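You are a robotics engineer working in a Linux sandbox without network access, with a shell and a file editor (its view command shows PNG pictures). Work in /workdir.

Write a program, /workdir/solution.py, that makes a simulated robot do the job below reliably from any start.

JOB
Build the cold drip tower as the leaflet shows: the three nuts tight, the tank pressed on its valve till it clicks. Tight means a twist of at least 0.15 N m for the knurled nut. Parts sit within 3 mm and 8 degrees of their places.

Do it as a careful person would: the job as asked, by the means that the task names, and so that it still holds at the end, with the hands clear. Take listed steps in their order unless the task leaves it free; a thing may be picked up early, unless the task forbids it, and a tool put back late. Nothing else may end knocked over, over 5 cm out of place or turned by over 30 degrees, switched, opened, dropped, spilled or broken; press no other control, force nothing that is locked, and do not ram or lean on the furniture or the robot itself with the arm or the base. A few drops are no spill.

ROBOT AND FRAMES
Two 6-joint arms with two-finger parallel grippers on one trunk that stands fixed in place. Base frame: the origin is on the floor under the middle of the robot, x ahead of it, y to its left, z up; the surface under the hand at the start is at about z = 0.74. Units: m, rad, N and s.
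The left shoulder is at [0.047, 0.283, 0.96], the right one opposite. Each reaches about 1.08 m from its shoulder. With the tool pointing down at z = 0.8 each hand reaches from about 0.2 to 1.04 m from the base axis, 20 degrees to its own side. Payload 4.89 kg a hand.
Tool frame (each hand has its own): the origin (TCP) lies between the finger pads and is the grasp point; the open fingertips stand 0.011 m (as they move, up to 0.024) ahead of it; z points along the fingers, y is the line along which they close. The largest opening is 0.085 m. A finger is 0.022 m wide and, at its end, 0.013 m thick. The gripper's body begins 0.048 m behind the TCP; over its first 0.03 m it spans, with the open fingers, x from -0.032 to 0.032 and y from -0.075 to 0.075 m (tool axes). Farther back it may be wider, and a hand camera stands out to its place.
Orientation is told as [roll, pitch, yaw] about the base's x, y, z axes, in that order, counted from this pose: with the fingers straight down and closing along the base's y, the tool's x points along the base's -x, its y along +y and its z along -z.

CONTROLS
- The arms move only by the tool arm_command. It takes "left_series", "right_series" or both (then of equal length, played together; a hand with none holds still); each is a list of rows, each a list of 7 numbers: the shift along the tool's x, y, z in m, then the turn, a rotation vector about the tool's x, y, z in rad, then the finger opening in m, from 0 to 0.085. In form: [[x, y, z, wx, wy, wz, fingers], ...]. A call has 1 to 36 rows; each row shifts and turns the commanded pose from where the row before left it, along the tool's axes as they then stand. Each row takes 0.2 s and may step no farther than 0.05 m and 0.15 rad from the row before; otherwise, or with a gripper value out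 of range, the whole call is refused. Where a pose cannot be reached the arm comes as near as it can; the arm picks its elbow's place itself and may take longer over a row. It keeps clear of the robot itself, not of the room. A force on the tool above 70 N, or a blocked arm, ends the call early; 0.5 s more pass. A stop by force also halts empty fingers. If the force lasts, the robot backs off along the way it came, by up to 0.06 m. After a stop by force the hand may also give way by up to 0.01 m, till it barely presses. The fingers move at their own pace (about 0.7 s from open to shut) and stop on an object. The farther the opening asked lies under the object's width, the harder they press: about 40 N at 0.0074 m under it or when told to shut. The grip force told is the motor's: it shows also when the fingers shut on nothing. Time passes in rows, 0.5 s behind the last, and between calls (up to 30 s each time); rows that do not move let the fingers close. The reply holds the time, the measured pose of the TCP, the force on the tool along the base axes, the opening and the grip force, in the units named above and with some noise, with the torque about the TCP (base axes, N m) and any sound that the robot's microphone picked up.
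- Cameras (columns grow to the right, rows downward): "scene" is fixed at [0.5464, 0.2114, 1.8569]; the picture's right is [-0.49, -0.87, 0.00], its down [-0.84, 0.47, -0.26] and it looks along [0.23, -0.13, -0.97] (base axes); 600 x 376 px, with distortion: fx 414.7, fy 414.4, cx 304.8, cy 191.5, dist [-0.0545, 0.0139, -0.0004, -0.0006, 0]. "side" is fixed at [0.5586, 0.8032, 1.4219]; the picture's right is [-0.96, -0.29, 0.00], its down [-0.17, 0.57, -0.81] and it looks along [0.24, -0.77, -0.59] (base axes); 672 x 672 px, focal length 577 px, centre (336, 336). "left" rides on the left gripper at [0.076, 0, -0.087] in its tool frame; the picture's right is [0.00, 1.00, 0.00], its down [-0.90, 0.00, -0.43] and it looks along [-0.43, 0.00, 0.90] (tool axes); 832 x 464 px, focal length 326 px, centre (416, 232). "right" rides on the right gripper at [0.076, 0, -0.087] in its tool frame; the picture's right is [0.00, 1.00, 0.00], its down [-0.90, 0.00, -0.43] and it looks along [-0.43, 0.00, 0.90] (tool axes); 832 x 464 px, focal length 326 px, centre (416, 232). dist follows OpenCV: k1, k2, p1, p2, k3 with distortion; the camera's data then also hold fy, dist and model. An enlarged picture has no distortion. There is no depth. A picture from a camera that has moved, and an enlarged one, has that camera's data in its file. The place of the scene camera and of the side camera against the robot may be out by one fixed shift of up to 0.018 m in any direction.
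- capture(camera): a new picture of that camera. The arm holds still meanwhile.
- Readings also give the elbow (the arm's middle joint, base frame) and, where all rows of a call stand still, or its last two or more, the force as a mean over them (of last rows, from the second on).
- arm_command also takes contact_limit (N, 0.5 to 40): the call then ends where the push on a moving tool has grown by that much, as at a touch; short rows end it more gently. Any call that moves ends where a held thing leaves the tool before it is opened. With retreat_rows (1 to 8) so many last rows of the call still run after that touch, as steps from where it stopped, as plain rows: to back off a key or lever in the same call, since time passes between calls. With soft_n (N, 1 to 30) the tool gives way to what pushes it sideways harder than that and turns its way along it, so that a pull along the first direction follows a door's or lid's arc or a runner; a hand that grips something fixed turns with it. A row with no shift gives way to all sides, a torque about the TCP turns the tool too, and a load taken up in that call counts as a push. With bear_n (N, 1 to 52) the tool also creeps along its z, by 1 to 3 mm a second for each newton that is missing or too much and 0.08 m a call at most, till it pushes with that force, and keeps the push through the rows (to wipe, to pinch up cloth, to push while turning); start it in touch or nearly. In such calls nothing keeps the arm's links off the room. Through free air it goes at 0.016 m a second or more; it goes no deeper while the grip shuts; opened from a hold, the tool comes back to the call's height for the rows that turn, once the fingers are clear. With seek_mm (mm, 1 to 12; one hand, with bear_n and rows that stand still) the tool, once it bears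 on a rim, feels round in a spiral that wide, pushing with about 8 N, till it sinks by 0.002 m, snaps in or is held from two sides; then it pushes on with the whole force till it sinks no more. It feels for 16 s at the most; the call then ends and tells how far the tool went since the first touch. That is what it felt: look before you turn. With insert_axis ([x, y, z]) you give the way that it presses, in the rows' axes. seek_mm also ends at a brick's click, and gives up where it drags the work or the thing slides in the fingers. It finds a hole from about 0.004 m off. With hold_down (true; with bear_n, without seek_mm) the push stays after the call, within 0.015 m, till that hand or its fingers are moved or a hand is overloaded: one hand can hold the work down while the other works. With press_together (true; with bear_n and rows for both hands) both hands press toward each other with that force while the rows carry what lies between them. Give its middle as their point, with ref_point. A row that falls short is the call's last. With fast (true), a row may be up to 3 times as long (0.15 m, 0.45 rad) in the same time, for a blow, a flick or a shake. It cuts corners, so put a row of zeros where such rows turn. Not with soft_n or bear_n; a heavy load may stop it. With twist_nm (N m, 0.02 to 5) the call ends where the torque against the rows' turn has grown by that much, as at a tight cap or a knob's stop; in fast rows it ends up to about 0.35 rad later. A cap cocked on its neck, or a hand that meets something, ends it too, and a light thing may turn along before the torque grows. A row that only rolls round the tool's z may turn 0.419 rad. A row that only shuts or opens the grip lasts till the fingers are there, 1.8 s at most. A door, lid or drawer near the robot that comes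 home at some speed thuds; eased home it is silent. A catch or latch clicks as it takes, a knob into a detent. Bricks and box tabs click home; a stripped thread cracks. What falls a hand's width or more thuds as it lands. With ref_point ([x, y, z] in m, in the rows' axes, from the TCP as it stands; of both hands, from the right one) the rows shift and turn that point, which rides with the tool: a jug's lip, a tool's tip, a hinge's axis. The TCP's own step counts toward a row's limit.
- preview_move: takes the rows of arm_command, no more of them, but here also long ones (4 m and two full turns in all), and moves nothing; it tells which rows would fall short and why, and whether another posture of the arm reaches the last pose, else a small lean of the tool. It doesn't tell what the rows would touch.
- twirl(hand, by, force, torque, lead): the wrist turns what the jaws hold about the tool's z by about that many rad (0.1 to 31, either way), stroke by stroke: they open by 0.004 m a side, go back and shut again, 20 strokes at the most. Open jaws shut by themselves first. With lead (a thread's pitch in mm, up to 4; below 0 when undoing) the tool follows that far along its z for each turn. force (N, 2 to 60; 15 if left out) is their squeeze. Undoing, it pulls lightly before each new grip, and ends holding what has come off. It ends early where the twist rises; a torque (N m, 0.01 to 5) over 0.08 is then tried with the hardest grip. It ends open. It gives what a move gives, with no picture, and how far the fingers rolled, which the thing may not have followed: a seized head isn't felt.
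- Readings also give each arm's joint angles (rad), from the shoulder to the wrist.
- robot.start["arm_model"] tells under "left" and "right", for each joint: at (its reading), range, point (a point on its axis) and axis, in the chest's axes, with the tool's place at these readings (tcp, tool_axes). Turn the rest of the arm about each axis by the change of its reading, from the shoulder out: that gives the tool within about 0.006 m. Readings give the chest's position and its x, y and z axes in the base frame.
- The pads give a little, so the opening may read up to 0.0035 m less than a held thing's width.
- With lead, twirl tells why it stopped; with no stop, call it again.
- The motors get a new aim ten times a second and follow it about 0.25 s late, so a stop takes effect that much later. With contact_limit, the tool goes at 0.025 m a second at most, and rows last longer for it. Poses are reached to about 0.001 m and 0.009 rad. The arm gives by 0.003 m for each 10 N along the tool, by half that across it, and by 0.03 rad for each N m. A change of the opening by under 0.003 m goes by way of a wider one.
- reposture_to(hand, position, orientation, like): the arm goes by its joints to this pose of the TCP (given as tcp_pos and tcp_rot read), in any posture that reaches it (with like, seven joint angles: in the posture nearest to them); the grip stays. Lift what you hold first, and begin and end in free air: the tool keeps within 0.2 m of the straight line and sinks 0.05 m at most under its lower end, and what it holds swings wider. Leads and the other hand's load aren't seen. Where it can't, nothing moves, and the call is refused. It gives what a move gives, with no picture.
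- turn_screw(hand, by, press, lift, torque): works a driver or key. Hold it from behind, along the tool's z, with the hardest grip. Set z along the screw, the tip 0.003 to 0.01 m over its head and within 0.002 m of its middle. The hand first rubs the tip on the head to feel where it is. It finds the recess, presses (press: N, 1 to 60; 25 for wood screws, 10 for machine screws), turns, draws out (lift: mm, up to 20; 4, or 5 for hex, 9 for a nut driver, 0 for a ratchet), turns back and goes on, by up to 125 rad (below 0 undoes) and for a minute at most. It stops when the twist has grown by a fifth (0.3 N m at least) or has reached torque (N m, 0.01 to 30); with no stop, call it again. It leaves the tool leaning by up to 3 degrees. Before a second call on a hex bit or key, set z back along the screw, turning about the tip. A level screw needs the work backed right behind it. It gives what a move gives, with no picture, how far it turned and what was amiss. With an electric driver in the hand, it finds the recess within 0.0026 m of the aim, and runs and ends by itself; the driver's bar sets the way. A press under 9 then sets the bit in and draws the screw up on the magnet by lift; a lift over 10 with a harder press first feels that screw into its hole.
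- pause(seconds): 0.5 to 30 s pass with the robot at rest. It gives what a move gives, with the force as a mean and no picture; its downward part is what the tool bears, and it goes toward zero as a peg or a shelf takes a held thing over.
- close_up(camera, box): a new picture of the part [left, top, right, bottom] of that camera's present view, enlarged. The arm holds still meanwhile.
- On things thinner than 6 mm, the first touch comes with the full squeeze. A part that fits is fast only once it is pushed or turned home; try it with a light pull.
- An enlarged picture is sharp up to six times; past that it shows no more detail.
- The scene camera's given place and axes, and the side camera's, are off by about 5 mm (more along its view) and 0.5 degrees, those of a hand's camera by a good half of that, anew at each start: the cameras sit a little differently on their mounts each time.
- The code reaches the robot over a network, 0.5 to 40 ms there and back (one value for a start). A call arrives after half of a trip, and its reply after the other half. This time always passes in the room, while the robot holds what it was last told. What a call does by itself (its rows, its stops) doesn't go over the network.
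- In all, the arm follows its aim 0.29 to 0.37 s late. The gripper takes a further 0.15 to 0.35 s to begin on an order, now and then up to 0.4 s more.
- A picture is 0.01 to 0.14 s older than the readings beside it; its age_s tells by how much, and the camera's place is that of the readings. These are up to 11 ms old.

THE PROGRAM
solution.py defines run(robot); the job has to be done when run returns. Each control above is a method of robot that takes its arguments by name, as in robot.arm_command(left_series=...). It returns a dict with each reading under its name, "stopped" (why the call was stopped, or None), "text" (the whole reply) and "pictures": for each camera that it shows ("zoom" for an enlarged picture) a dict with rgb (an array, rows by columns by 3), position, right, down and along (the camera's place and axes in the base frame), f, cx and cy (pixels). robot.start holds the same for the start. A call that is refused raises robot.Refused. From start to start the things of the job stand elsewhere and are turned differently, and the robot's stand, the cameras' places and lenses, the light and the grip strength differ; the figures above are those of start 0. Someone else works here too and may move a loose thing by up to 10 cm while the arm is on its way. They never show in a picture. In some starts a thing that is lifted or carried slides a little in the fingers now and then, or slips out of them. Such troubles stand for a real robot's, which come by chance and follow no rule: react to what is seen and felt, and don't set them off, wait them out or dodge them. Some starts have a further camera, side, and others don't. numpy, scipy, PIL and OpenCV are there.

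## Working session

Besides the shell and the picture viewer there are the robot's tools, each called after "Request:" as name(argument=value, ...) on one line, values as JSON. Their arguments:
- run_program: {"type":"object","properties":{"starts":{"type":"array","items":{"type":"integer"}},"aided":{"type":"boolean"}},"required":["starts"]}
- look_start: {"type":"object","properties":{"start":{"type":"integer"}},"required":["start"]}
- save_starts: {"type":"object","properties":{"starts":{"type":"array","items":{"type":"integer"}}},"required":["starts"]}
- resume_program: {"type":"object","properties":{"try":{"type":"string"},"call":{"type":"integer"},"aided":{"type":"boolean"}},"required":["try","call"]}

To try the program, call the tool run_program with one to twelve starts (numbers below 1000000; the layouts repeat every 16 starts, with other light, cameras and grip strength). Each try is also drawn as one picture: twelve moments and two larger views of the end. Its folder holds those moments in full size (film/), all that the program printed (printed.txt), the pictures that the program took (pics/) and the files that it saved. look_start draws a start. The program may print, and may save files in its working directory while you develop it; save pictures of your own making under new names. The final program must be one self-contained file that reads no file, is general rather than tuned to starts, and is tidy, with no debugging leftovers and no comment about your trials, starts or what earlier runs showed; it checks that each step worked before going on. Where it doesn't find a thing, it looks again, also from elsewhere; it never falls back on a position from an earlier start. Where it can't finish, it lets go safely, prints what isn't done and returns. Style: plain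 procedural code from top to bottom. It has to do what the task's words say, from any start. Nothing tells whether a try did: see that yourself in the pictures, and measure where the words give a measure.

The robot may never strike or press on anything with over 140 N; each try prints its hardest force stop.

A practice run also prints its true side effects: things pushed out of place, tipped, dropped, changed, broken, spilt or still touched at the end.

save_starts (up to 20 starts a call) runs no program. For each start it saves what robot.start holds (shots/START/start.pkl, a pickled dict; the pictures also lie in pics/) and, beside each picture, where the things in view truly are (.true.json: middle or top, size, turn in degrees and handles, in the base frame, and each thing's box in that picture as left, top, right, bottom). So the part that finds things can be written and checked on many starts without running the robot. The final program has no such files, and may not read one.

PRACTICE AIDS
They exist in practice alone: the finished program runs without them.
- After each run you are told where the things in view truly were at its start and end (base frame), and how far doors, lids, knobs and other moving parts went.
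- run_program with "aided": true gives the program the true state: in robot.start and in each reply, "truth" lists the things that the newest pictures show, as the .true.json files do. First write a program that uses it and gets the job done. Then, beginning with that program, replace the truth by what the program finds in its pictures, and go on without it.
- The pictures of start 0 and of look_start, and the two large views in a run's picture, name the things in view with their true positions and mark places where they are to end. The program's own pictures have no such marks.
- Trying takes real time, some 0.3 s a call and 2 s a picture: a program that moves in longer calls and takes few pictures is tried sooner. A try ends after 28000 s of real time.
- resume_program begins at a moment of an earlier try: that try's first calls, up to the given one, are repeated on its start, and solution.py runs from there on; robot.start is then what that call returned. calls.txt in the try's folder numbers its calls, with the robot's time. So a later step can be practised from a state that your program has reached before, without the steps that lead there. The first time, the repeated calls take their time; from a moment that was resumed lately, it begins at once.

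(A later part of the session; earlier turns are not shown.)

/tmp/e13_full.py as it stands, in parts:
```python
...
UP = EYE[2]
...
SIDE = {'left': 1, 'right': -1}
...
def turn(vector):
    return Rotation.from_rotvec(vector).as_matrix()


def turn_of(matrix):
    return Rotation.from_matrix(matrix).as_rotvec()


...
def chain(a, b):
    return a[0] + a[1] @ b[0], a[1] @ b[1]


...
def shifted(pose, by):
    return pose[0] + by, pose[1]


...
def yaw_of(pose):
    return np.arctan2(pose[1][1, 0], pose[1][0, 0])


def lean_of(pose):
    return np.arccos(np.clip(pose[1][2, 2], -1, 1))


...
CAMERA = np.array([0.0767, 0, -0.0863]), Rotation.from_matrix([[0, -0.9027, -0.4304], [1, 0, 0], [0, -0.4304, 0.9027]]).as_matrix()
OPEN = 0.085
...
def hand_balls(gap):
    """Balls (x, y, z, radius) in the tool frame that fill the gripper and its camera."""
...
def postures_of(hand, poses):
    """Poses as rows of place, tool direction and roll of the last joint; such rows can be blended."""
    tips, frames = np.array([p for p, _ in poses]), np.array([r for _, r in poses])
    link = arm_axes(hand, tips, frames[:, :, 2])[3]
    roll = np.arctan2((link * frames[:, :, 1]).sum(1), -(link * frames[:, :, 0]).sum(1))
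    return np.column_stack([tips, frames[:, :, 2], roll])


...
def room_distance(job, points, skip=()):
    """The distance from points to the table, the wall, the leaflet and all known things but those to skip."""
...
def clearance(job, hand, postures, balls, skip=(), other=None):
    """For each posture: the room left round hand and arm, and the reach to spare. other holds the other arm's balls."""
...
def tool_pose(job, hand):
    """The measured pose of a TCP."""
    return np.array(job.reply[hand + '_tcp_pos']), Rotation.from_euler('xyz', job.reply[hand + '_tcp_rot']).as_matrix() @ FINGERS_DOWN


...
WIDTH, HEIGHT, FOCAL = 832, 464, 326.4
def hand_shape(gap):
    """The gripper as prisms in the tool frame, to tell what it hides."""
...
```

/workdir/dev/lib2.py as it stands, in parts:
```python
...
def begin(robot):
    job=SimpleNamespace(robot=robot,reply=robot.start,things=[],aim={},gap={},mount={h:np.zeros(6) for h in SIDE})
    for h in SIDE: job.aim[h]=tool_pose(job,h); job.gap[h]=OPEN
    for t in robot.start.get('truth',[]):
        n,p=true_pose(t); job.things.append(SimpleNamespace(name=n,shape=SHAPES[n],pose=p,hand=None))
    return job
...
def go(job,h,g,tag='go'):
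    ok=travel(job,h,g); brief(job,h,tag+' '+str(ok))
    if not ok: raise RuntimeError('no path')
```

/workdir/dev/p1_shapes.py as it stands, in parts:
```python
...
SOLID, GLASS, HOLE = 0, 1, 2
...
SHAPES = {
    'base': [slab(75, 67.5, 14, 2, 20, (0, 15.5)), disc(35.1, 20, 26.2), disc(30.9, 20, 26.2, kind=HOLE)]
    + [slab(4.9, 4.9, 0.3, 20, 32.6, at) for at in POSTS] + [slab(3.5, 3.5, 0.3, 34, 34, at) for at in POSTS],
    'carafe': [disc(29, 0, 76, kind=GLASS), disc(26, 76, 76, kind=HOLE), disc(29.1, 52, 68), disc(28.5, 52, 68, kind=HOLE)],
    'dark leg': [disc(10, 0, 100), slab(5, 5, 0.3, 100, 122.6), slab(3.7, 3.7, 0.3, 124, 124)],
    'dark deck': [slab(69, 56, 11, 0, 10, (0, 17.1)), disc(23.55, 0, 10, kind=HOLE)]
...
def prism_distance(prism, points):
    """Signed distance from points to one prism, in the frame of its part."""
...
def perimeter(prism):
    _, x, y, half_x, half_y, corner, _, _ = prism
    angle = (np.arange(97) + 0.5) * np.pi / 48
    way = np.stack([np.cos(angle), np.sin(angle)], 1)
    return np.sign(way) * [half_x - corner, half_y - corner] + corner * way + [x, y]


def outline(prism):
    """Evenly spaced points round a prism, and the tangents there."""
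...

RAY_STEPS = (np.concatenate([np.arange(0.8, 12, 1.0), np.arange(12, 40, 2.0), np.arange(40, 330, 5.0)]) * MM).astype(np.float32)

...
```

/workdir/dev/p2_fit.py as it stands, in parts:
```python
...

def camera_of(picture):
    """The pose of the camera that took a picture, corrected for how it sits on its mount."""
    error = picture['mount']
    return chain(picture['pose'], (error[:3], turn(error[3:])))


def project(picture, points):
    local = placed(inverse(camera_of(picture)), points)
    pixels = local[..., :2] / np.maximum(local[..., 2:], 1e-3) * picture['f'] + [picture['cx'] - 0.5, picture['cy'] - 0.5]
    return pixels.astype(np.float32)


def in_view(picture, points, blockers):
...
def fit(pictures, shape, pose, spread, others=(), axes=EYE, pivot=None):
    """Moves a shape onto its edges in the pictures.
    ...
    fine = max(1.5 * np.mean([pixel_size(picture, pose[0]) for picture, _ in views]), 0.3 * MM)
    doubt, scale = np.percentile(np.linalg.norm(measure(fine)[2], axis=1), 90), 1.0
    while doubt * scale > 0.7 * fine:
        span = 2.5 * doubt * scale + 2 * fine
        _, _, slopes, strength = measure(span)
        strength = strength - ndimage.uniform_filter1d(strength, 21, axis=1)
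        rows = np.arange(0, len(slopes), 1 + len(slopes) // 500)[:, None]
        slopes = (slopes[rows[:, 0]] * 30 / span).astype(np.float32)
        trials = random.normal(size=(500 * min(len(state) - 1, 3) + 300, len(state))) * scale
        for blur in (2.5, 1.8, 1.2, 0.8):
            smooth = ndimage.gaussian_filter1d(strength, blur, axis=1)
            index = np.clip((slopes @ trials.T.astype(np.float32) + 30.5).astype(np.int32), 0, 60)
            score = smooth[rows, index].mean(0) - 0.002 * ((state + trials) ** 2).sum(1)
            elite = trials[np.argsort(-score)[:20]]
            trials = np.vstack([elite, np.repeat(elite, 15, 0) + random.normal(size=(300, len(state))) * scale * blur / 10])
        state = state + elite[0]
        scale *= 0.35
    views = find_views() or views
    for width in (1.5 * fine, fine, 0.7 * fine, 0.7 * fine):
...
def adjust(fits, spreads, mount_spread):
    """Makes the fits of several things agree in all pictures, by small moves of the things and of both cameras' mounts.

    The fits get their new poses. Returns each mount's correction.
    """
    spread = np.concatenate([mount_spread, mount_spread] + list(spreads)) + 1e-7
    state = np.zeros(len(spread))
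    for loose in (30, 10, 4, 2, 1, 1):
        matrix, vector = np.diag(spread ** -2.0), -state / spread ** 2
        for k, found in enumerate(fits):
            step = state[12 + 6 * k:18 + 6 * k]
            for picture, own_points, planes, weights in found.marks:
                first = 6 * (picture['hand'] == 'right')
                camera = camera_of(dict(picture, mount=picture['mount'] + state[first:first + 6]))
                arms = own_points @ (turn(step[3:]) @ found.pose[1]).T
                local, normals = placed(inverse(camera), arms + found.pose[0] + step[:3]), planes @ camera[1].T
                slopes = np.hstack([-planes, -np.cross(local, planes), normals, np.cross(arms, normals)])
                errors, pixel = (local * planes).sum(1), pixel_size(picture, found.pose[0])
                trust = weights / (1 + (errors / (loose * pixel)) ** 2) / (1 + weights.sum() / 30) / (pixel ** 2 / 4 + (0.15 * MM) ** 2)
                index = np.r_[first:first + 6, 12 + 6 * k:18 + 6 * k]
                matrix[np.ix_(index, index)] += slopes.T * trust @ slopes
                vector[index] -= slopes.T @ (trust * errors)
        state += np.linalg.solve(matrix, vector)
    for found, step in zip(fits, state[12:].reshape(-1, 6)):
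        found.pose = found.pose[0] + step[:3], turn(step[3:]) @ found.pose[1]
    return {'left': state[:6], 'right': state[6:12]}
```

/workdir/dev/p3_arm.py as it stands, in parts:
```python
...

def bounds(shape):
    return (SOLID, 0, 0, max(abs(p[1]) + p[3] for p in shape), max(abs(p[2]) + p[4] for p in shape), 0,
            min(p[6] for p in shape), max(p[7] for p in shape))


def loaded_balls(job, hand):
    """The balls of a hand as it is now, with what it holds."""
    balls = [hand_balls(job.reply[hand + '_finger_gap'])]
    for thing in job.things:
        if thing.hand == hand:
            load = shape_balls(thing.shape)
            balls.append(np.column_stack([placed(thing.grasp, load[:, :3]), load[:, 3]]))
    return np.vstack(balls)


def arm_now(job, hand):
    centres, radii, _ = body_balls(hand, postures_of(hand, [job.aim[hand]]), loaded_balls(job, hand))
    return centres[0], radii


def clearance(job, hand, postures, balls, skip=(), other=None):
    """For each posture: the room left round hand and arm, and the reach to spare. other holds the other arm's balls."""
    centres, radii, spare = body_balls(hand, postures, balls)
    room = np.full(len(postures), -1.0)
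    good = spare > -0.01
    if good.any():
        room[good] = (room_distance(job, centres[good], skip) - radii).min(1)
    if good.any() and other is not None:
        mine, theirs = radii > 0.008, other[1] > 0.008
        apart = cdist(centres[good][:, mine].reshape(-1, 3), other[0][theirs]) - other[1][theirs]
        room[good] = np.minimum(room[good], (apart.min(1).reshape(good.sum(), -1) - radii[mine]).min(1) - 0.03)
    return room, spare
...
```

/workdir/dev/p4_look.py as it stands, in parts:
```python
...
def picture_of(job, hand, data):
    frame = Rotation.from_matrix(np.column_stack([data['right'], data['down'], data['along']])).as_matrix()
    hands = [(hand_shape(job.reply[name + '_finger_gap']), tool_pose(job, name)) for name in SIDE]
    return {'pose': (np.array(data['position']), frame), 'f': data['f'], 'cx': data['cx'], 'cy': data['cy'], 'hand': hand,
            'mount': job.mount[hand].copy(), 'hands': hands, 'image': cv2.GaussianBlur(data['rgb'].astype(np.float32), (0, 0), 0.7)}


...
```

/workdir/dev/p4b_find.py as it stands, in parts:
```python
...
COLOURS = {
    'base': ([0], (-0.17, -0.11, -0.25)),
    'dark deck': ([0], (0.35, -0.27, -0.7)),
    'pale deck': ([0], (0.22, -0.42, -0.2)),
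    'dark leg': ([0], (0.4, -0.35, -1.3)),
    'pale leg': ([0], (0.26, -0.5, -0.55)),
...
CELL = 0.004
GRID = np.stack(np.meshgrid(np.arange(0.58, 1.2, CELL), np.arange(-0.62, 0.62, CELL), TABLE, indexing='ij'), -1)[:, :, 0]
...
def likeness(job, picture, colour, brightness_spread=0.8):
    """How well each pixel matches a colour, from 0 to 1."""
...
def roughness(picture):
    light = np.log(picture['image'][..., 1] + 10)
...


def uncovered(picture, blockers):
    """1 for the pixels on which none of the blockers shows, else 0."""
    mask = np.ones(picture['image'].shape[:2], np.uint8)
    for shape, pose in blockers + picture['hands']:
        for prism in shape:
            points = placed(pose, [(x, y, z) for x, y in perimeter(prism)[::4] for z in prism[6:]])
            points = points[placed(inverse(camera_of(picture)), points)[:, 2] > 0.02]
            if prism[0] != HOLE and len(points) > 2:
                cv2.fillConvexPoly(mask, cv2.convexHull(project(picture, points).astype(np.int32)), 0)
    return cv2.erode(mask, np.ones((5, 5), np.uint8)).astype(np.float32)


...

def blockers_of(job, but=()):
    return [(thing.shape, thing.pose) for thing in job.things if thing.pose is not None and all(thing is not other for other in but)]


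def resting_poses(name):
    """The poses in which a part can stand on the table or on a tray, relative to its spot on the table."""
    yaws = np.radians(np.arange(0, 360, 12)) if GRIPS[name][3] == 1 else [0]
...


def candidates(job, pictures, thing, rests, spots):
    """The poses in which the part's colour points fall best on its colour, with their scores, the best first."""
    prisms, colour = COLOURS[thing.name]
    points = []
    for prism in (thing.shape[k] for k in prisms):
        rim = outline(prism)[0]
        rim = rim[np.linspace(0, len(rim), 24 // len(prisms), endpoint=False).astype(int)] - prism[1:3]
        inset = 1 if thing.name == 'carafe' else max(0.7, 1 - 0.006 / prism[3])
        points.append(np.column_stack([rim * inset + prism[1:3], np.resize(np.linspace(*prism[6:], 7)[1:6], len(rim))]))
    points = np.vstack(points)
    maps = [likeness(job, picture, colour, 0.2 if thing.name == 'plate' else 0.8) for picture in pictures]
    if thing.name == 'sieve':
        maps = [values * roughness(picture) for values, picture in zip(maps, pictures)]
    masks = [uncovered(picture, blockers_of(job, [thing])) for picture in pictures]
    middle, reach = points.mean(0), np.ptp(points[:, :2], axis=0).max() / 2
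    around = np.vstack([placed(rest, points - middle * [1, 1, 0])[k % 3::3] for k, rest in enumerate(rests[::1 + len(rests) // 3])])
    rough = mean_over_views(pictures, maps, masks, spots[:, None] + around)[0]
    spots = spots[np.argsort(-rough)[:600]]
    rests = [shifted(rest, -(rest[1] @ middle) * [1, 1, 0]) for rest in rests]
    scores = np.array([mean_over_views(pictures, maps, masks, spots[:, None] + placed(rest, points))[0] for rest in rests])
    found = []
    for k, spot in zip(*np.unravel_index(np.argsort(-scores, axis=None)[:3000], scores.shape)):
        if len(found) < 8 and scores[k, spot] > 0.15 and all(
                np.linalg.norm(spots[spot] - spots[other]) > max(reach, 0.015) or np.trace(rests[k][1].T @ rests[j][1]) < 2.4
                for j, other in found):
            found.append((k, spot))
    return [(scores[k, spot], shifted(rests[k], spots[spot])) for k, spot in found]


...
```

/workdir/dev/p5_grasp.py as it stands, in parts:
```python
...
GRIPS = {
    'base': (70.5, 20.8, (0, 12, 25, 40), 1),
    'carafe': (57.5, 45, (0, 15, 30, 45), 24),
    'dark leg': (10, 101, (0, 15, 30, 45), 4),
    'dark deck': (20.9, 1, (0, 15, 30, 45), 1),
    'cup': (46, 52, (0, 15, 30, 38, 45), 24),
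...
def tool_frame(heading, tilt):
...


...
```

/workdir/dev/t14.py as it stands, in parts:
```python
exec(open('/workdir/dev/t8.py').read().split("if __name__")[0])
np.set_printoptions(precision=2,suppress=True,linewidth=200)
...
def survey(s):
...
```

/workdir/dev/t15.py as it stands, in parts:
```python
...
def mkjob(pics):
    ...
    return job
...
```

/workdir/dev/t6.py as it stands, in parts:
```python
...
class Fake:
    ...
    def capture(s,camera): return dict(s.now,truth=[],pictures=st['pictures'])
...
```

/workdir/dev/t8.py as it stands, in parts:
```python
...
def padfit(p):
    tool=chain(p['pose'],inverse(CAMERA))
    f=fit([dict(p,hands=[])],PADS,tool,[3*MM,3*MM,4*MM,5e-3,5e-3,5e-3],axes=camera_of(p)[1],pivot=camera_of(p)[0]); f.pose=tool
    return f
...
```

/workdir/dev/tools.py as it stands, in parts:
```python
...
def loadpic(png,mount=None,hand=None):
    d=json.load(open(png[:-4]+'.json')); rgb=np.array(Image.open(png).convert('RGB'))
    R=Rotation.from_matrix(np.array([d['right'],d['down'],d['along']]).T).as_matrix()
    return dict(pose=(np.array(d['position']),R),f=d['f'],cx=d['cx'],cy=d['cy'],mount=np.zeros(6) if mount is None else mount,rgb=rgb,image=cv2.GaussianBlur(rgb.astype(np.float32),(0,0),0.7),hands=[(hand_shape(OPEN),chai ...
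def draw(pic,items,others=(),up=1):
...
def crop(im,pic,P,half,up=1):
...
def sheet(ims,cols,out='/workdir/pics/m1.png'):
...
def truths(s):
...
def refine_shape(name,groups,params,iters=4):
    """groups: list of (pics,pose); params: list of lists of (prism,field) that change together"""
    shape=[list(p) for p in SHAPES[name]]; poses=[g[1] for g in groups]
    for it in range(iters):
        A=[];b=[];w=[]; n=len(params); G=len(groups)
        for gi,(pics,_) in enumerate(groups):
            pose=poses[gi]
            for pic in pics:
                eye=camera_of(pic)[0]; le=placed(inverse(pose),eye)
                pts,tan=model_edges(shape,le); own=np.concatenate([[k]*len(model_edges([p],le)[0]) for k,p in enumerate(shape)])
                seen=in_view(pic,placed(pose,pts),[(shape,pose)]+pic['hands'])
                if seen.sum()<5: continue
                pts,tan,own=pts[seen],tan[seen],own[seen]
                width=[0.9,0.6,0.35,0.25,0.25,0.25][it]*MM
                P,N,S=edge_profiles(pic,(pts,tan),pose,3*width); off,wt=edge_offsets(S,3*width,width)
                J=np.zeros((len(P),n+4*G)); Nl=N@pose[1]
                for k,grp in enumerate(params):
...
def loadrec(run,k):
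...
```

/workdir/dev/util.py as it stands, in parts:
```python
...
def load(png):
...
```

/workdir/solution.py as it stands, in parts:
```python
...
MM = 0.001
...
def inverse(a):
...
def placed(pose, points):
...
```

View /workdir/pics/m1.png

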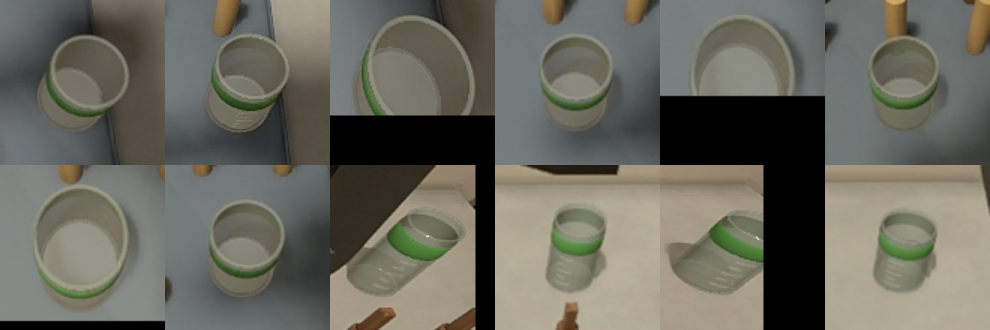

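```bash
cd /workdir; cat > /tmp/b.py <<'E'
exec(open('/workdir/dev/tools.py').read())
job=SimpleNamespace(things=[])
g=np.stack(np.meshgrid(np.arange(0.6,1.17,0.02),np.arange(-0.56,0.52,0.02),[0.76],indexing='ij'),-1)[:,:,0]; shp=g.shape[:2]; g=g.reshape(-1,3)
use=(g[:,0]<1.02)|(g[:,1]<0.07)
def cover(h,x,y,z,hd,tl):
    pose=(np.array([x,y,z]),tool_frame(hd,tl)); room,spare=clearance(job,h,postures_of(h,[pose]),hand_balls(OPEN))
    if room[0]<0.08 or spare[0]<0.02: return None
    pic=dict(pose=chain(pose,CAMERA),f=FOCAL,cx=416,cy=232,mount=np.zeros(6),image=np.zeros((464,832,3)),hands=[(hand_shape(OPEN),pose)])
    m=cv2.erode(uncovered(pic,[]),np.ones((21,21)),borderValue=0); px=project(pic,g)
    d=np.linalg.norm(g-pic['pose'][0],axis=1)
    return cv2.remap(m,px[None,:,0],px[None,:,1],cv2.INTER_NEAREST)[0]*np.clip(0.45/d,0,1)**2
def showc(c):
    for r in c.reshape(shp)[::-2]: print(''.join('%d'%min(9,v+0.5) for v in r[::-1]))
for views in ([('left',.68,.27,1.08,0,0),('right',.68,-.27,1.08,0,0),('left',.82,.27,1.08,0,.3),('right',.82,-.27,1.08,0,.3)],
 [('left',.68,.36,1.08,0,0),('right',.68,-.36,1.08,0,0),('left',.74,.16,1.08,0,0),('right',.74,-.16,1.08,0,0),('left',.74,.36,1.08,-1.2,0),('right',.74,-.36,1.08,1.2,0),('left',.92,.05,1.08,0,.3),('right',.92,-.32,1.08,0,.3)],
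 [('left',.66,.36,1.08,0,0),('right',.66,-.36,1.08,0,0),('left',.66,.08,1.08,0,0),('right',.76,-.12,1.08,0,0),('left',.80,.30,1.08,0,0),('right',.80,-.42,1.08,0,0),('left',.90,.0,1.08,0,.3),('right',.94,-.28,1.08,0,.3)]):
    cs=[cover(*v) for v in views]; print([c is not None for c in cs]); showc(sum(c for c in cs if c is not None))
E
python3 /tmp/b.py
```

```text
[True, True, True, True]
000111111111111111111000000000111111111111111111000000
111111111111111111111111111111111111111111111111111111
111111122222222222222211111112222222222222221111111111
111112222222222222222111111111222222222222222211111111
111111222222222222221111111111122222222222222111111111
111112222222223333332211111112223333322222222221111111
111112222222233333322222222222223333332222222211111111
111112222222222333322222222222223333222222222211111111
222222222222222223333333333333333322222222222222222221
222222222222222222333333333333333222222222222222222222
111111111111111122222222222222222221111111111111111111
111111111111111222222222222222222222111111111111111111
111111111111111222222222222222222222111111111111111111
111111111111111222222222222222222222111111111111111111
111111111111111122222222222222222221111111111111111111
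[True, True, True, True, True, True, False, True]
111111111111110011110011111111111111111111222111111111
111111112111111111111111222111111111112222222111122221
111111111222111221111111121111111122222333222222222221
122222221221111211111222111222122222222233233333322222
212222222232222211122222111222222223333343333333323222
222222222233222222322222223333333333333443333333333222
222232222233333333333334434433444444444443333343333222
222333333333333333333455555555444444444444444444333332
233333333333334444444444444444444444433333333333332221
333333333334433444444444444444444444334433333333333311
333333333444444444444444444444444444444444333333333221
333333333444444444444444444444444444444444333333333222
233333333344444444443333333333344444444443333333332222
223333333334444444333333333333333444444433333333322222
111222222222222222211111111111112222222222222222111111
[True, True, True, True, True, True, False, False]
001111111111111111100000001111111111101111111111111111
000111111111111111000001111111111111111111111111111111
000111111111111111001111111121111111111111211111111111
111222222222222222111111222222211122222222211111122221
111222222222233222111111222222222112222221111112222221
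122222222222223223222222333332222222333222222222222222
222232222222333333333333444333333322334333333333333221
222333322222233333333344444443333333443333333333333221
222233333222224333334444444443333333433333333333333222
222333333333333444444445444444444444444433333333333222
233333333333444444444445555555554444444444333333333322
333333333334444444444444555555555444444444433333333332
333333333344444444444444455555554444444444433333333333
222222222233333333333333333333333333333333322222222221
222222222222222222222222222222222222222222222111111111
```

```bash
cd /workdir; python3 - <<'E'
s=open('dev/p1_shapes.py').read()
a=s.index('RAY_STEPS =')
s=s[:a]+'''def bounds(shape):
    """A box round a shape."""
    return (SOLID, 0, 0, max(abs(p[1]) + p[3] for p in shape), max(abs(p[2]) + p[4] for p in shape), 0,
            min(p[6] for p in shape), max(p[7] for p in shape))


def box_crossing(prism, points, rays):
    """At what shares of their lengths the rays from the points enter and leave the box round a prism."""
    _, x, y, half_x, half_y, _, z0, z1 = prism
    ends = (np.array([[[x - half_x, y - half_y, z0]], [[x + half_x, y + half_y, z1]]]) - points) / (rays + 1e-12)
    return np.maximum(ends.min(0).max(1), 0.003), np.minimum(ends.max(0).min(1), 1)


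def hidden(points, eye, shape, pose):
    """Which of the points the shape hides from the eye."""
    points, eye = placed(inverse(pose), points), placed(inverse(pose), eye)
    rays, result = eye - points, np.zeros(len(points), bool)
    if np.less(*box_crossing(bounds(shape), points, rays)).any():
        for k, prism in enumerate(shape):
            enter, leave = box_crossing(prism, points, rays)
            through = (enter < leave) & ~result
            if prism[0] == SOLID and through.any():
                samples = points[through, None] + rays[through, None] * np.linspace(enter[through], leave[through], 12).T[..., None]
                inside = prism_distance(prism, samples) < -0.1 * MM
                for hole in shape[k:]:
                    if hole[0] == HOLE:
                        inside &= prism_distance(hole, samples) > 0.1 * MM
                result[through] = inside.any(1)
    return result

'''
open('dev/p1_shapes.py','w').write(s)
s=open('dev/p3_arm.py').read()
a=s.index('def bounds(shape):'); b=s.index('def loaded_balls')
s=s[:a]+s[b:]
s=s.replace("balls = [hand_balls(job.reply[hand + '_finger_gap'])]","balls = [hand_balls(max(job.reply[hand + '_finger_gap'], job.gap[hand]))]")
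open('dev/p3_arm.py','w').write(s)
s=open('dev/p2_fit.py').read()
s=s.replace("""len(state))) * scale
        for blur""","""len(state))) * scale
        trials[0] = 0
        for blur""")
open('dev/p2_fit.py','w').write(s)
E
cat > dev/e14.py <<'E'
SURVEY = [('left', 0.68, 0.36, 0, 0), ('right', 0.68, -0.36, 0, 0), ('left', 0.74, 0.36, -1.2, 0), ('right', 0.74, -0.36, 1.2, 0),
          ('right', 0.92, -0.32, 0, 0.3), ('left', 0.74, 0.16, 0, 0), ('left', 0.86, 0.12, 0, 0.3), ('left',0.52,0.36,0,0), ('right', 0.74, -0.16, 0, 0)]
def run(robot):
    job=begin(robot)
    for h,x,y,hd,tl in SURVEY:
        go(job,h,(np.array([x,y,1.08]),tool_frame(hd,tl)))
        if x>0.6: capture(job,h)
E
(cat dev/p[0-5]*_*.py; echo import pickle; cat dev/lib2.py dev/e14.py) > solution.py; python3 - <<'E'
exec(open('/workdir/dev/t6.py').read().split('for v in')[0])
import os
os.chdir('/tmp'); open('log.txt','w'); f=Fake(); f.start['truth']=[]; run(f); print(open('log.txt').read())
E
```

```text
go True l t 2.3 [0.68, 0.36, 1.08] err [0. 0. 0.] F [0.3, -0.7, 1.1] T [-0.01, -0.02, 0.01] gap 0.085 0.0 ['']
go True r t 4.2 [0.68, -0.36, 1.08] err [0. 0. 0.] F [-0.8, 0.1, -0.4] T [-0.01, 0.01, 0.01] gap 0.085 0.0 ['']
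go True l t 7.7 [0.74, 0.36, 1.08] err [0. 0. 0.] F [0.3, -0.7, 1.1] T [-0.01, -0.02, 0.01] gap 0.085 0.0 ['']
go True r t 11.2 [0.74, -0.36, 1.08] err [0. 0. 0.] F [-0.8, 0.1, -0.4] T [-0.01, 0.01, 0.01] gap 0.085 0.0 ['']
go True r t 14.899999999999999 [0.92, -0.32, 1.08] err [0. 0. 0.] F [-0.8, 0.1, -0.4] T [-0.01, 0.01, 0.01] gap 0.085 0.0 ['']
go True l t 19.0 [0.74, 0.16, 1.08] err [0. 0. 0.] F [0.3, -0.7, 1.1] T [-0.01, -0.02, 0.01] gap 0.085 0.0 ['']
go True l t 20.9 [0.86, 0.12, 1.08] err [0. 0. 0.] F [0.3, -0.7, 1.1] T [-0.01, -0.02, 0.01] gap 0.085 0.0 ['']
go True l t 24.2 [0.52, 0.36, 1.08] err [0. 0. 0.] F [0.3, -0.7, 1.1] T [-0.01, -0.02, 0.01] gap 0.085 0.0 ['']
go True r t 26.7 [0.74, -0.16, 1.08] err [0. 0. 0.] F [-0.8, 0.1, -0.4] T [-0.01, 0.01, 0.01] gap 0.085 0.0 ['']
```

```bash
cd /workdir; python3 - <<'E'
s=open('dev/p4b_find.py').read()
a=s.index('def candidates(')
s=s[:a]+'''def colour_points(thing):
    """Points of a part that show its colour."""
    prisms, points = COLOURS[thing.name][0], []
    for prism in (thing.shape[k] for k in prisms):
        rim = outline(prism)[0]
        rim = rim[np.linspace(0, len(rim), 24 // len(prisms), endpoint=False).astype(int)] - prism[1:3]
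        inset = 1 if thing.name == 'carafe' else max(0.7, 1 - 0.006 / prism[3])
        points.append(np.column_stack([rim * inset + prism[1:3], np.resize(np.linspace(*prism[6:], 7)[1:6], len(rim))]))
    return np.vstack(points)


def candidates(job, pictures, thing, rests, allowed):
    """The poses in which the part's colour points fall best on its colour, with their scores, the best first."""
    points = colour_points(thing)
    maps = [likeness(job, picture, COLOURS[thing.name][1], 0.2 if thing.name == 'plate' else 0.8) for picture in pictures]
    if thing.name == 'sieve':
        maps = [values * roughness(picture) for values, picture in zip(maps, pictures)]
    maps = [masked(picture, values, blockers_of(job, [thing])) for picture, values in zip(pictures, maps)]
    middle, reach = points.mean(0), np.ptp(points[:, :2], axis=0).max() / 2
    rough = mean_over_views(pictures, maps, GRID[:, :, None] + placed(rests[0], middle)[2] * UP)
    rough = ndimage.uniform_filter(rough, 1 + 2 * int(reach / CELL + 0.5)) * allowed
    spots = GRID.reshape(-1, 3)[np.argsort(-rough, axis=None)[:300 if len(rests) > 1 else 2000]]
    rests = [shifted(rest, -(rest[1] @ middle) * [1, 1, 0]) for rest in rests]
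    scores = mean_over_views(pictures, maps, spots[:, None] + np.array([placed(rest, points) for rest in rests])[:, None])
    found = []
    for k, spot in zip(*np.unravel_index(np.argsort(-scores, axis=None)[:3000], scores.shape)):
        if len(found) < 8 and scores[k, spot] > 0.05 and all(
                np.linalg.norm(spots[spot] - spots[other]) > max(reach, 0.015) or np.trace(rests[k][1].T @ rests[j][1]) < 2.4
                for j, other in found):
            found.append((k, spot))
    return [(scores[k, spot], shifted(rests[k], spots[spot])) for k, spot in found]


def find(job, pictures, thing, near=None):
    """The best fit of a part anywhere on the table, or within reach of a point, or None."""
    allowed = room_distance(job, GRID + 0.015 * UP, [thing]) > 0.004
    if near is not None:
        allowed &= np.linalg.norm((GRID - near)[..., :2], axis=2) < 0.2
    best, others = None, blockers_of(job, [thing])
    spread = [3 * MM, 3 * MM, 2.5 * MM, 0.02, 0.02, 0.07 * (GRIPS[thing.name][3] == 1)]
    for score, pose in candidates(job, pictures, thing, resting_poses(thing.name), allowed):
        if best is None or score > best.score * best.quality ** 2:
            found = fit(pictures, thing.shape, pose, spread, others)
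            found.score = score
            if found.quality > 0.3 and (best is None or found.quality ** 2 * score > best.quality ** 2 * best.score):
                best = found
    return best

'''
a=s.index('def uncovered('); b=s.index('def blockers_of')
s=s[:a]+'''def masked(picture, values, blockers):
    """Two layers: the values of a picture's pixels where none of the blockers shows, and 1 there; elsewhere both are 0."""
    mask = np.ones(picture['image'].shape[:2], np.uint8)
    for shape, pose in blockers + picture['hands']:
        for prism in shape:
            rim = perimeter(prism)[::4]
            points = placed(pose, np.column_stack([np.tile(rim, (2, 1)), np.repeat(prism[6:], len(rim))]))
            points = points[placed(inverse(camera_of(picture)), points)[:, 2] > 0.02]
            if prism[0] != HOLE and len(points) > 2:
                cv2.fillConvexPoly(mask, cv2.convexHull(project(picture, points).astype(np.int32)), 0)
    mask = cv2.erode(mask, np.ones((5, 5), np.uint8))
    return np.dstack([values * mask, mask]).astype(np.float32)


def mean_over_views(pictures, maps, points):
    """For each group of points: the mean of the masked maps at their pixels. It counts less where little is seen."""
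    total = 0
    for picture, layers in zip(pictures, maps):
        pixels = project(picture, points.reshape(-1, *points.shape[-2:]))
        total = total + np.vstack([cv2.remap(layers, part[..., 0], part[..., 1], cv2.INTER_LINEAR).mean(1)
                                   for part in np.array_split(pixels, 1 + len(pixels) // 30000)])
    return (total[:, 0] / (total[:, 1] + 0.25)).reshape(points.shape[:-2])


'''+s[b:]
open('dev/p4b_find.py','w').write(s)
s=open('dev/p2_fit.py').read()
s=s.replace('''def camera_of(picture):
    """The pose of the camera that took a picture, corrected for how it sits on its mount."""
    error = picture['mount']
    return chain(picture['pose'], (error[:3], turn(error[3:])))
''','''def on_mount(pose, error):
    """A camera's pose, corrected for how it sits on its mount."""
    return chain(pose, (error[:3], turn(error[3:])))
''')
s=s.replace("camera_of(dict(picture, mount=picture['mount'] + state[first:first + 6]))","on_mount(picture['camera'], state[first:first + 6])")
s=s.replace("camera_of(picture)","picture['camera']").replace("picture['pose']","picture['camera']")
open('dev/p2_fit.py','w').write(s)
s=open('dev/p4b_find.py').read().replace("camera_of(picture)","picture['camera']"); open('dev/p4b_find.py','w').write(s)
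s=open('dev/p4_look.py').read()
s=s.replace("""{'pose': (np.array(data['position']), frame), 'f': data['f'], 'cx': data['cx'], 'cy': data['cy'], 'hand': hand,
            'mount': job.mount[hand].copy(), 'hands': hands,""","""{'camera': on_mount((np.array(data['position']), frame), job.mount[hand]), 'f': data['f'], 'cx': data['cx'], 'cy': data['cy'],
            'hand': hand, 'hands': hands,""")
open('dev/p4_look.py','w').write(s)
s=open('dev/tools.py').read()
s=s.replace("dict(pose=(np.array(d['position']),R),","dict(pose=(np.array(d['position']),R),camera=on_mount((np.array(d['position']),R),np.zeros(6) if mount is None else mount),").replace("camera_of(pic)","pic['camera']")
open('dev/tools.py','w').write(s)
s=open('dev/t8.py').read().replace("camera_of(p)","p['camera']"); open('dev/t8.py','w').write(s)
E
(python3 dev/t15.py 0 1 2 3 4 5 6 7 > /tmp/o1 2>&1 &  python3 dev/t15.py 8 9 10 11 12 13 14 15 > /tmp/o2 2>&1; wait); cat /tmp/o1 /tmp/o2
```

```text
0 17s base 73/96 dd 72/97 pd 70/98 dl 62/93 dl 70/88 dl 58/94 pl 79/97 pl 77/98 pl 77/97 cup 52/88 cara 12/88 tank 64/71? lid 31/93(5) valv 40/90 nut 75/89? nut 59/91 nut 34/95? plat 84/95 siev 69/97
1 18s base 68/95 dd 62/98 pd 63/94(4) dl 62/93(3) dl 58/91(3) dl 61/88(3) pl 76/97(3) pl 72/98(3) pl 75/96(3) cup 29/59(3) cara 22/86(4) tank 63/70? lid 64/96 valv 53/87 nut 46/100? nut 52/87(6) nut 44/91? plat 81/96(3) siev 51/98
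2 17s base 74/95 dd 72/97 pd 73/97 dl 64/94 dl 69/91(3) dl 58/91(3) pl 77/96(3) pl 74/99(3) pl 73/97 cup 57/85(4) cara 11/93 tank 71/72? lid 53/99 valv 50/95 nut 75/89? nut 75/86 nut 25/100? plat 83/96 siev 64/95(3)
3 21s base 71/95 dd 70/97 pd 68/97 dl 66/93 dl 69/89 dl 59/90 pl 78/98 pl 76/98(3) pl 75/97 cup 60/82(3) cara 8/95 tank 68/78? lid 30/43? valv 58/93 nut 73/88? nut 65/91? nut 70/86 plat 78/97 siev 61/95
4 19s base 72/95 dd 62/98 pd 62/97(3) dl 63/94(3) dl 64/92(3) dl 60/92(3) pl 83/98(3) pl 76/97 pl 76/96(3) cup 57/81(3) cara 20/86(3) tank 75/62? lid 17/92 valv 54/94 nut 68/86 nut 57/91? nut 43/91? plat 80/94(3) siev 57/58?
5 22s base 69/93 dd 71/96(3) pd 70/98(3) dl 66/94 dl 71/88 dl 60/91 pl 75/97 pl 74/95 pl 72/94 cup 56/85(3) cara 14/95 tank 53/73? lid 46/100(4) valv 54/95 nut 74/87 nut 74/85? nut 43/98? plat 84/94(3) siev 65/95(3)
6 17s base 74/93 dd 69/97 pd 67/96 dl 66/93 dl 70/89 dl 61/91 pl 77/97 pl 76/97 pl 72/97 cup 40/89 cara 6/93 tank 78/66? lid 27/99 valv 42/94 nut 70/88 nut 72/86? nut 61/84? plat 84/92 siev 57/98
7 19s base 75/93 dd 64/90 pd 60/83(7) dl 66/94 dl 63/94 dl 61/93 pl 79/98 pl 77/95 pl 76/43? cup 49/86 cara 17/96 tank 79/66? lid 59/98 valv 35/100(4) nut 77/85 nut 41/93? nut 38/94? plat 69/97(3) siev 55/95
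8 20s base 71/96 dd 66/89 pd 59/87(8) dl 65/95 dl 63/93 dl 59/93 pl 77/96 pl 76/40? pl 75/41? cup 42/86 cara 24/85(4) tank 77/65? lid 71/99 valv 62/94 nut 66/100? nut 78/90 nut 76/88? plat 77/95 siev 67/96(3)
9 16s base 70/96 dd 69/97 pd 65/98 dl 70/90 dl 65/93 dl 61/92 pl 76/97 pl 78/96 pl 74/98(3) cup 48/88 cara 29/88 tank 47/58? lid 61/93 valv 51/84 nut 64/92? nut 65/89 nut 69/86? plat 59/93 siev 66/94
10 20s base 72/94 dd 71/97 pd 73/98(7) dl 67/90 dl 63/93 dl 56/90 pl 77/97 pl 74/98 pl 73/97 cup 60/84 cara 17/88 tank 66/69? lid 42/100(4) valv 34/84 nut 74/91 nut 80/84? nut 45/94? plat 83/97 siev 53/96
11 28s base 70/93 dd 64/89 pd 61/83(8) dl 62/95(3) dl 63/93(3) dl 58/92(3) pl 78/42? pl 76/96(3) pl 76/39? cup 25/85 cara 18/94(3) tank 77/63? lid 57/100 valv 57/86 nut 79/88? nut 53/89(5) nut 37/93? plate NONE siev 48/98(3)
12 22s base 70/90 dd 72/94 pd 71/99 dl 64/90 dl 70/85 dl 60/89 pl 76/99 pl 77/97 pl 73/95 cup 39/88 cara 30/84 tank 70/64? lid 54/94 valv 59/84 nut 74/84 nut 75/79? nut 71/81? plat 77/94 siev 52/91(5)
13 21s base 73/95 dd 70/95(3) pd 70/98(3) dl 66/94 dl 69/92 dl 61/93 pl 79/99 pl 75/100 pl 75/97 cup 48/88 cara 24/93(3) tank 26/70? lid 71/94 valv 29/90 nut 79/89 nut 72/89? nut 76/86? plat 67/90(3) siev 64/58?
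14 17s base 73/94 dd 72/96 pd 71/98 dl 63/92 dl 65/90 dl 55/91 pl 74/99 pl 71/98 pl 72/97 cup 46/83 cara 18/90 tank 51/73? lid 55/95 valv 30/87 nut 67/90 nut 49/81? nut 34/94? plat 68/92 siev 54/95
15 19s base 73/96 dd 67/97 pd 68/97 dl 65/93 dl 64/90 dl 60/91 pl 78/97 pl 74/97 pl 72/99 cup 24/83? cara 22/88(3) tank 74/68? lid 56/100 valv 48/94 nut 76/90 nut 72/84? nut 67/84? plat 78/97 siev 54/58?
```

```bash
cd /workdir; cat > /tmp/a.py <<'E'
exec(open('/workdir/dev/t15.py').read().split("if __name__=='__main__':\n  out={}\n  for s in map")[0])
ims=[]
for s,n in ((7,'pale deck'),(4,'sieve'),(13,'sieve'),(15,'sieve'),(3,'lid'),(15,'cup'),(11,'plate'),(1,'cup')):
    p=[t[1] for t in truths(s) if t[0]==n][0]; F=[(SHAPES[k],q) for k,q in pickle.load(open(f'/tmp/found{s}.pkl','rb')) if q is not None and k==n]
    print(s,n,(p[0]*1000).round(),np.degrees(yaw_of(p)).round(),[((q[0]*1000).round(),np.degrees([yaw_of(q),lean_of(q)]).round()) for _,q in F])
    c=0
    for pic in survey(s):
        if in_view(pic,np.array([p[0]+UP*0.01]),[])[0] and c<3: ims.append(cv2.resize(crop(draw(pic,F,up=2),pic,p[0]+UP*0.01,90*(1+('deck' in n)),2),(170,170))); c+=1
    ims+=[np.zeros((170,170,3),np.uint8)]*(3-c)
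sheet(ims,6)
E
python3 /tmp/a.py
```

```text
7 pale deck [714. 432. 761.] -88.0 [(array([716., 436., 755.]), array([-88.,   2.]))]
4 sieve [ 676. -302.  745.] -152.0 [(array([1039.,  515.,  745.]), array([0., 1.]))]
13 sieve [ 661. -449.  740.] -167.0 [(array([1042.,   94.,  743.]), array([0., 2.]))]
15 sieve [ 706. -451.  740.] 97.0 [(array([1034.,  544.,  744.]), array([0., 1.]))]
3 lid [ 641. -429.  740.] -149.0 [(array([658., 614., 740.]), array([-0.,  0.]))]
15 cup [ 681. -311.  745.] -138.0 [(array([ 580., -600.,  742.]), array([0., 0.]))]
11 plate [757. 236. 740.] 178.0 []
1 cup [ 669. -299.  745.] 75.0 [(array([ 672., -299.,  745.]), array([0., 1.]))]
```

View /workdir/pics/m1.png

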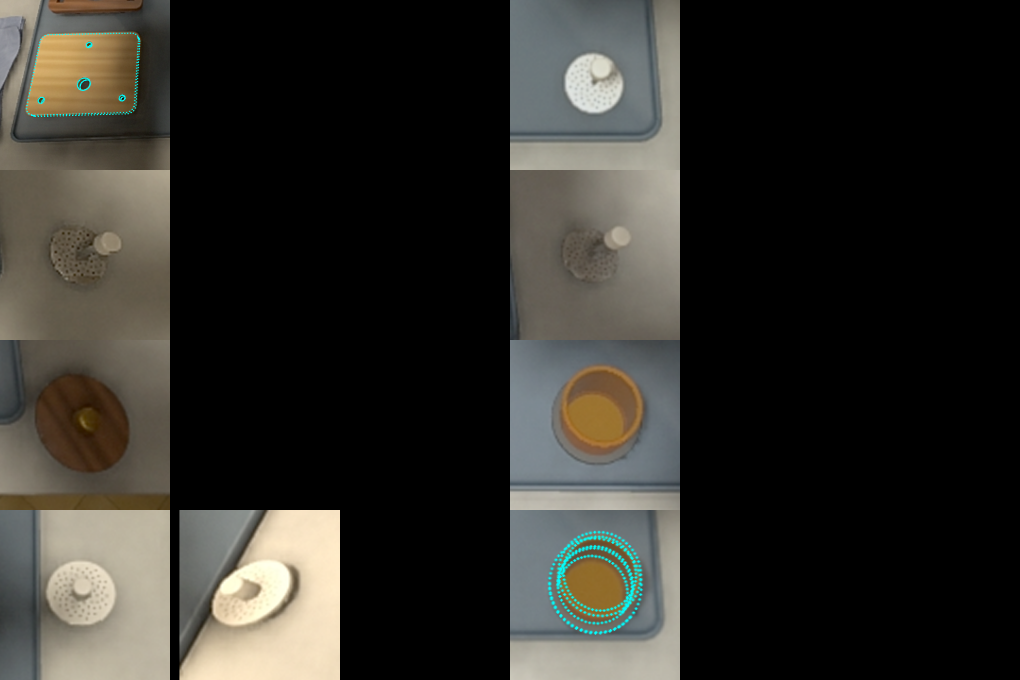

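```bash
cd /workdir; python3 - <<'E'
exec(open('dev/tools.py').read())
for s in range(16):
    st=pickle.load(open(f'shots/{s}/start.pkl','rb')); job=SimpleNamespace(reply=st); o=[]
    for h in SIDE:
        d=st['pictures'][h]; c=chain(inverse(tool_pose(job,h)),(np.array(d['position']),np.column_stack([d['right'],d['down'],d['along']])))
        o+=[(c[0]*1000).round(1),(turn_of(CAMERA[1].T@c[1])*1000).round(1),round(d['f'],1),d['cx'],d['cy'],d['rgb'].shape[:2],'dist' in d]
    if s%3==0: print(s,*o, st['chest position'] if 'chest position' in st else [k for k in st if 'chest' in k])
E
```

```text
0 [ 76.6   0.4 -86.4] [-0.  -0.3  0.8] 326.4 416.0 232.0 (464, 832) False [ 76.8   0.4 -86.2] [-0.1 -0.1  0.6] 326.4 416.0 232.0 (464, 832) False [-0.0, -0.0001, 0.96]
3 [ 76.7   0.7 -86.3] [-1.7 -0.7 -0.6] 326.4 416.0 232.0 (464, 832) False [ 77.1   0.1 -86.4] [-1.9 -0.8 -0.3] 326.4 416.0 232.0 (464, 832) False [-0.0, 0.0001, 0.9599]
6 [ 76.4   0.7 -85.8] [ 0.   0.7 -0.9] 326.4 416.0 232.0 (464, 832) False [ 76.7   0.7 -86.1] [-0.7 -0.5 -1.1] 326.4 416.0 232.0 (464, 832) False [-0.0, -0.0001, 0.9601]
9 [ 76.3   0.7 -85.9] [ 1.2  0.6 -0.9] 326.4 416.0 232.0 (464, 832) False [ 76.7   0.4 -86.3] [ 0.9  0.7 -0.3] 326.4 416.0 232.0 (464, 832) False [0.0, -0.0002, 0.9599]
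12 [ 77.4  -0.1 -85.9] [ 0.5  0.4 -0.4] 326.4 416.0 232.0 (464, 832) False [ 79.4  -0.2 -85.1] [ 0.8  0.5 -0. ] 326.4 416.0 232.0 (464, 832) False [0.0001, -0.0002, 0.96]
15 [ 76.4   0.3 -86.7] [-0.7  0.1 -0.5] 326.4 416.0 232.0 (464, 832) False [ 76.8   0.2 -86.6] [-0.8 -0.  -0.6] 326.4 416.0 232.0 (464, 832) False [0.0002, 0.0001, 0.96]
```

```bash
cd /workdir; python3 - <<'E'
exec(open('dev/tools.py').read())
for run in ('019_start16','019_start64'):
  for k in (1,2,3,5):
    r=loadrec(run,k); o=[]
    for p in r['pics']:
        c=chain(inverse(r['tools'][p['hand']]),p['pose']); o+=[p['hand'],(c[0]*1000).round(2),(turn_of(CAMERA[1].T@c[1])*1000).round(1)]
    print(r['tag'],*o)
E
cat runs/019_start16/pics/$(ls runs/019_start16/pics | grep zoom.json | head -1); head -c 600 runs/019_start16/calls.txt
```

```text
over right [ 76.56   0.74 -86.09] [-0.7 -1.5 -0.1] left [ 77.1    0.29 -86.75] [-0.8 -0.1 -0.9]
done right [ 76.03   0.63 -86.27] [ 1.2 -0.1  0.2] left [ 76.97   0.34 -86.75] [-0.7 -0.2 -0.8]
over right [ 77.1    0.2  -86.46] [-0.3 -0.8 -0.2] left [ 76.69  -0.64 -86.9 ] [-1.1  1.7  0.3]
over right [ 76.57   0.47 -86.31] [-0.2 -0.6 -0.7] left [ 76.87   0.15 -86.79] [-0.1 -0.1 -0.5]
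over right [ 76.06   0.18 -86.39] [-0.3  0.4 -0.6] left [ 76.73   0.35 -86.62] [-1.3  0.3 -0.2]
done right [ 75.99   0.59 -86.35] [ 0.4  0.6 -0.6] left [ 76.86   0.41 -86.62] [-1.2  0.2 -0.1]
over right [ 76.55   0.63 -86.36] [-0.8  0.6 -0.9] left [ 76.66   0.5  -86.95] [-0.3 -0.8 -0.3]
over right [ 76.68   0.36 -86.62] [ 0.   0.2 -0.2] left [ 76.86   0.7  -86.88] [-0.1  0.4  0. ]
{"position": [0.7788, -0.0083, 0.9337], "right": [-0.863, 0.5053, -0.0012], "down": [0.3853, 0.6595, 0.6454], "along": [0.3269, 0.5565, -0.7638], "f": 500.1, "cx": 418.3, "cy": 153.9, "age_s": 0.031}1 3.1 s arm_command
2 7.2 s arm_command
3 7.2 s capture
4 8.9 s arm_command
5 9.9 s arm_command
6 11.0 s arm_command
7 12.1 s arm_command
8 13.2 s arm_command
9 14.3 s arm_command
10 15.9 s arm_command
11 17.2 s arm_command
12 19.0 s arm_command
13 21.3 s arm_command
14 22.6 s arm_command
15 23.7 s arm_command
16 24.8 s arm_command
17 25.8 s arm_command
18 26.9 s arm_command
19 28.7 s arm_command
20 29.9 s arm_command
21 32.0 s arm_command
22 32.0 s capture
23 35.9 s arm_command
24 40.0 s arm_command
25 40.0 s capture
26 42.1 s arm_command
27 43.2 s arm_command
28 44.2 s arm_command
29 45.3 s 
```

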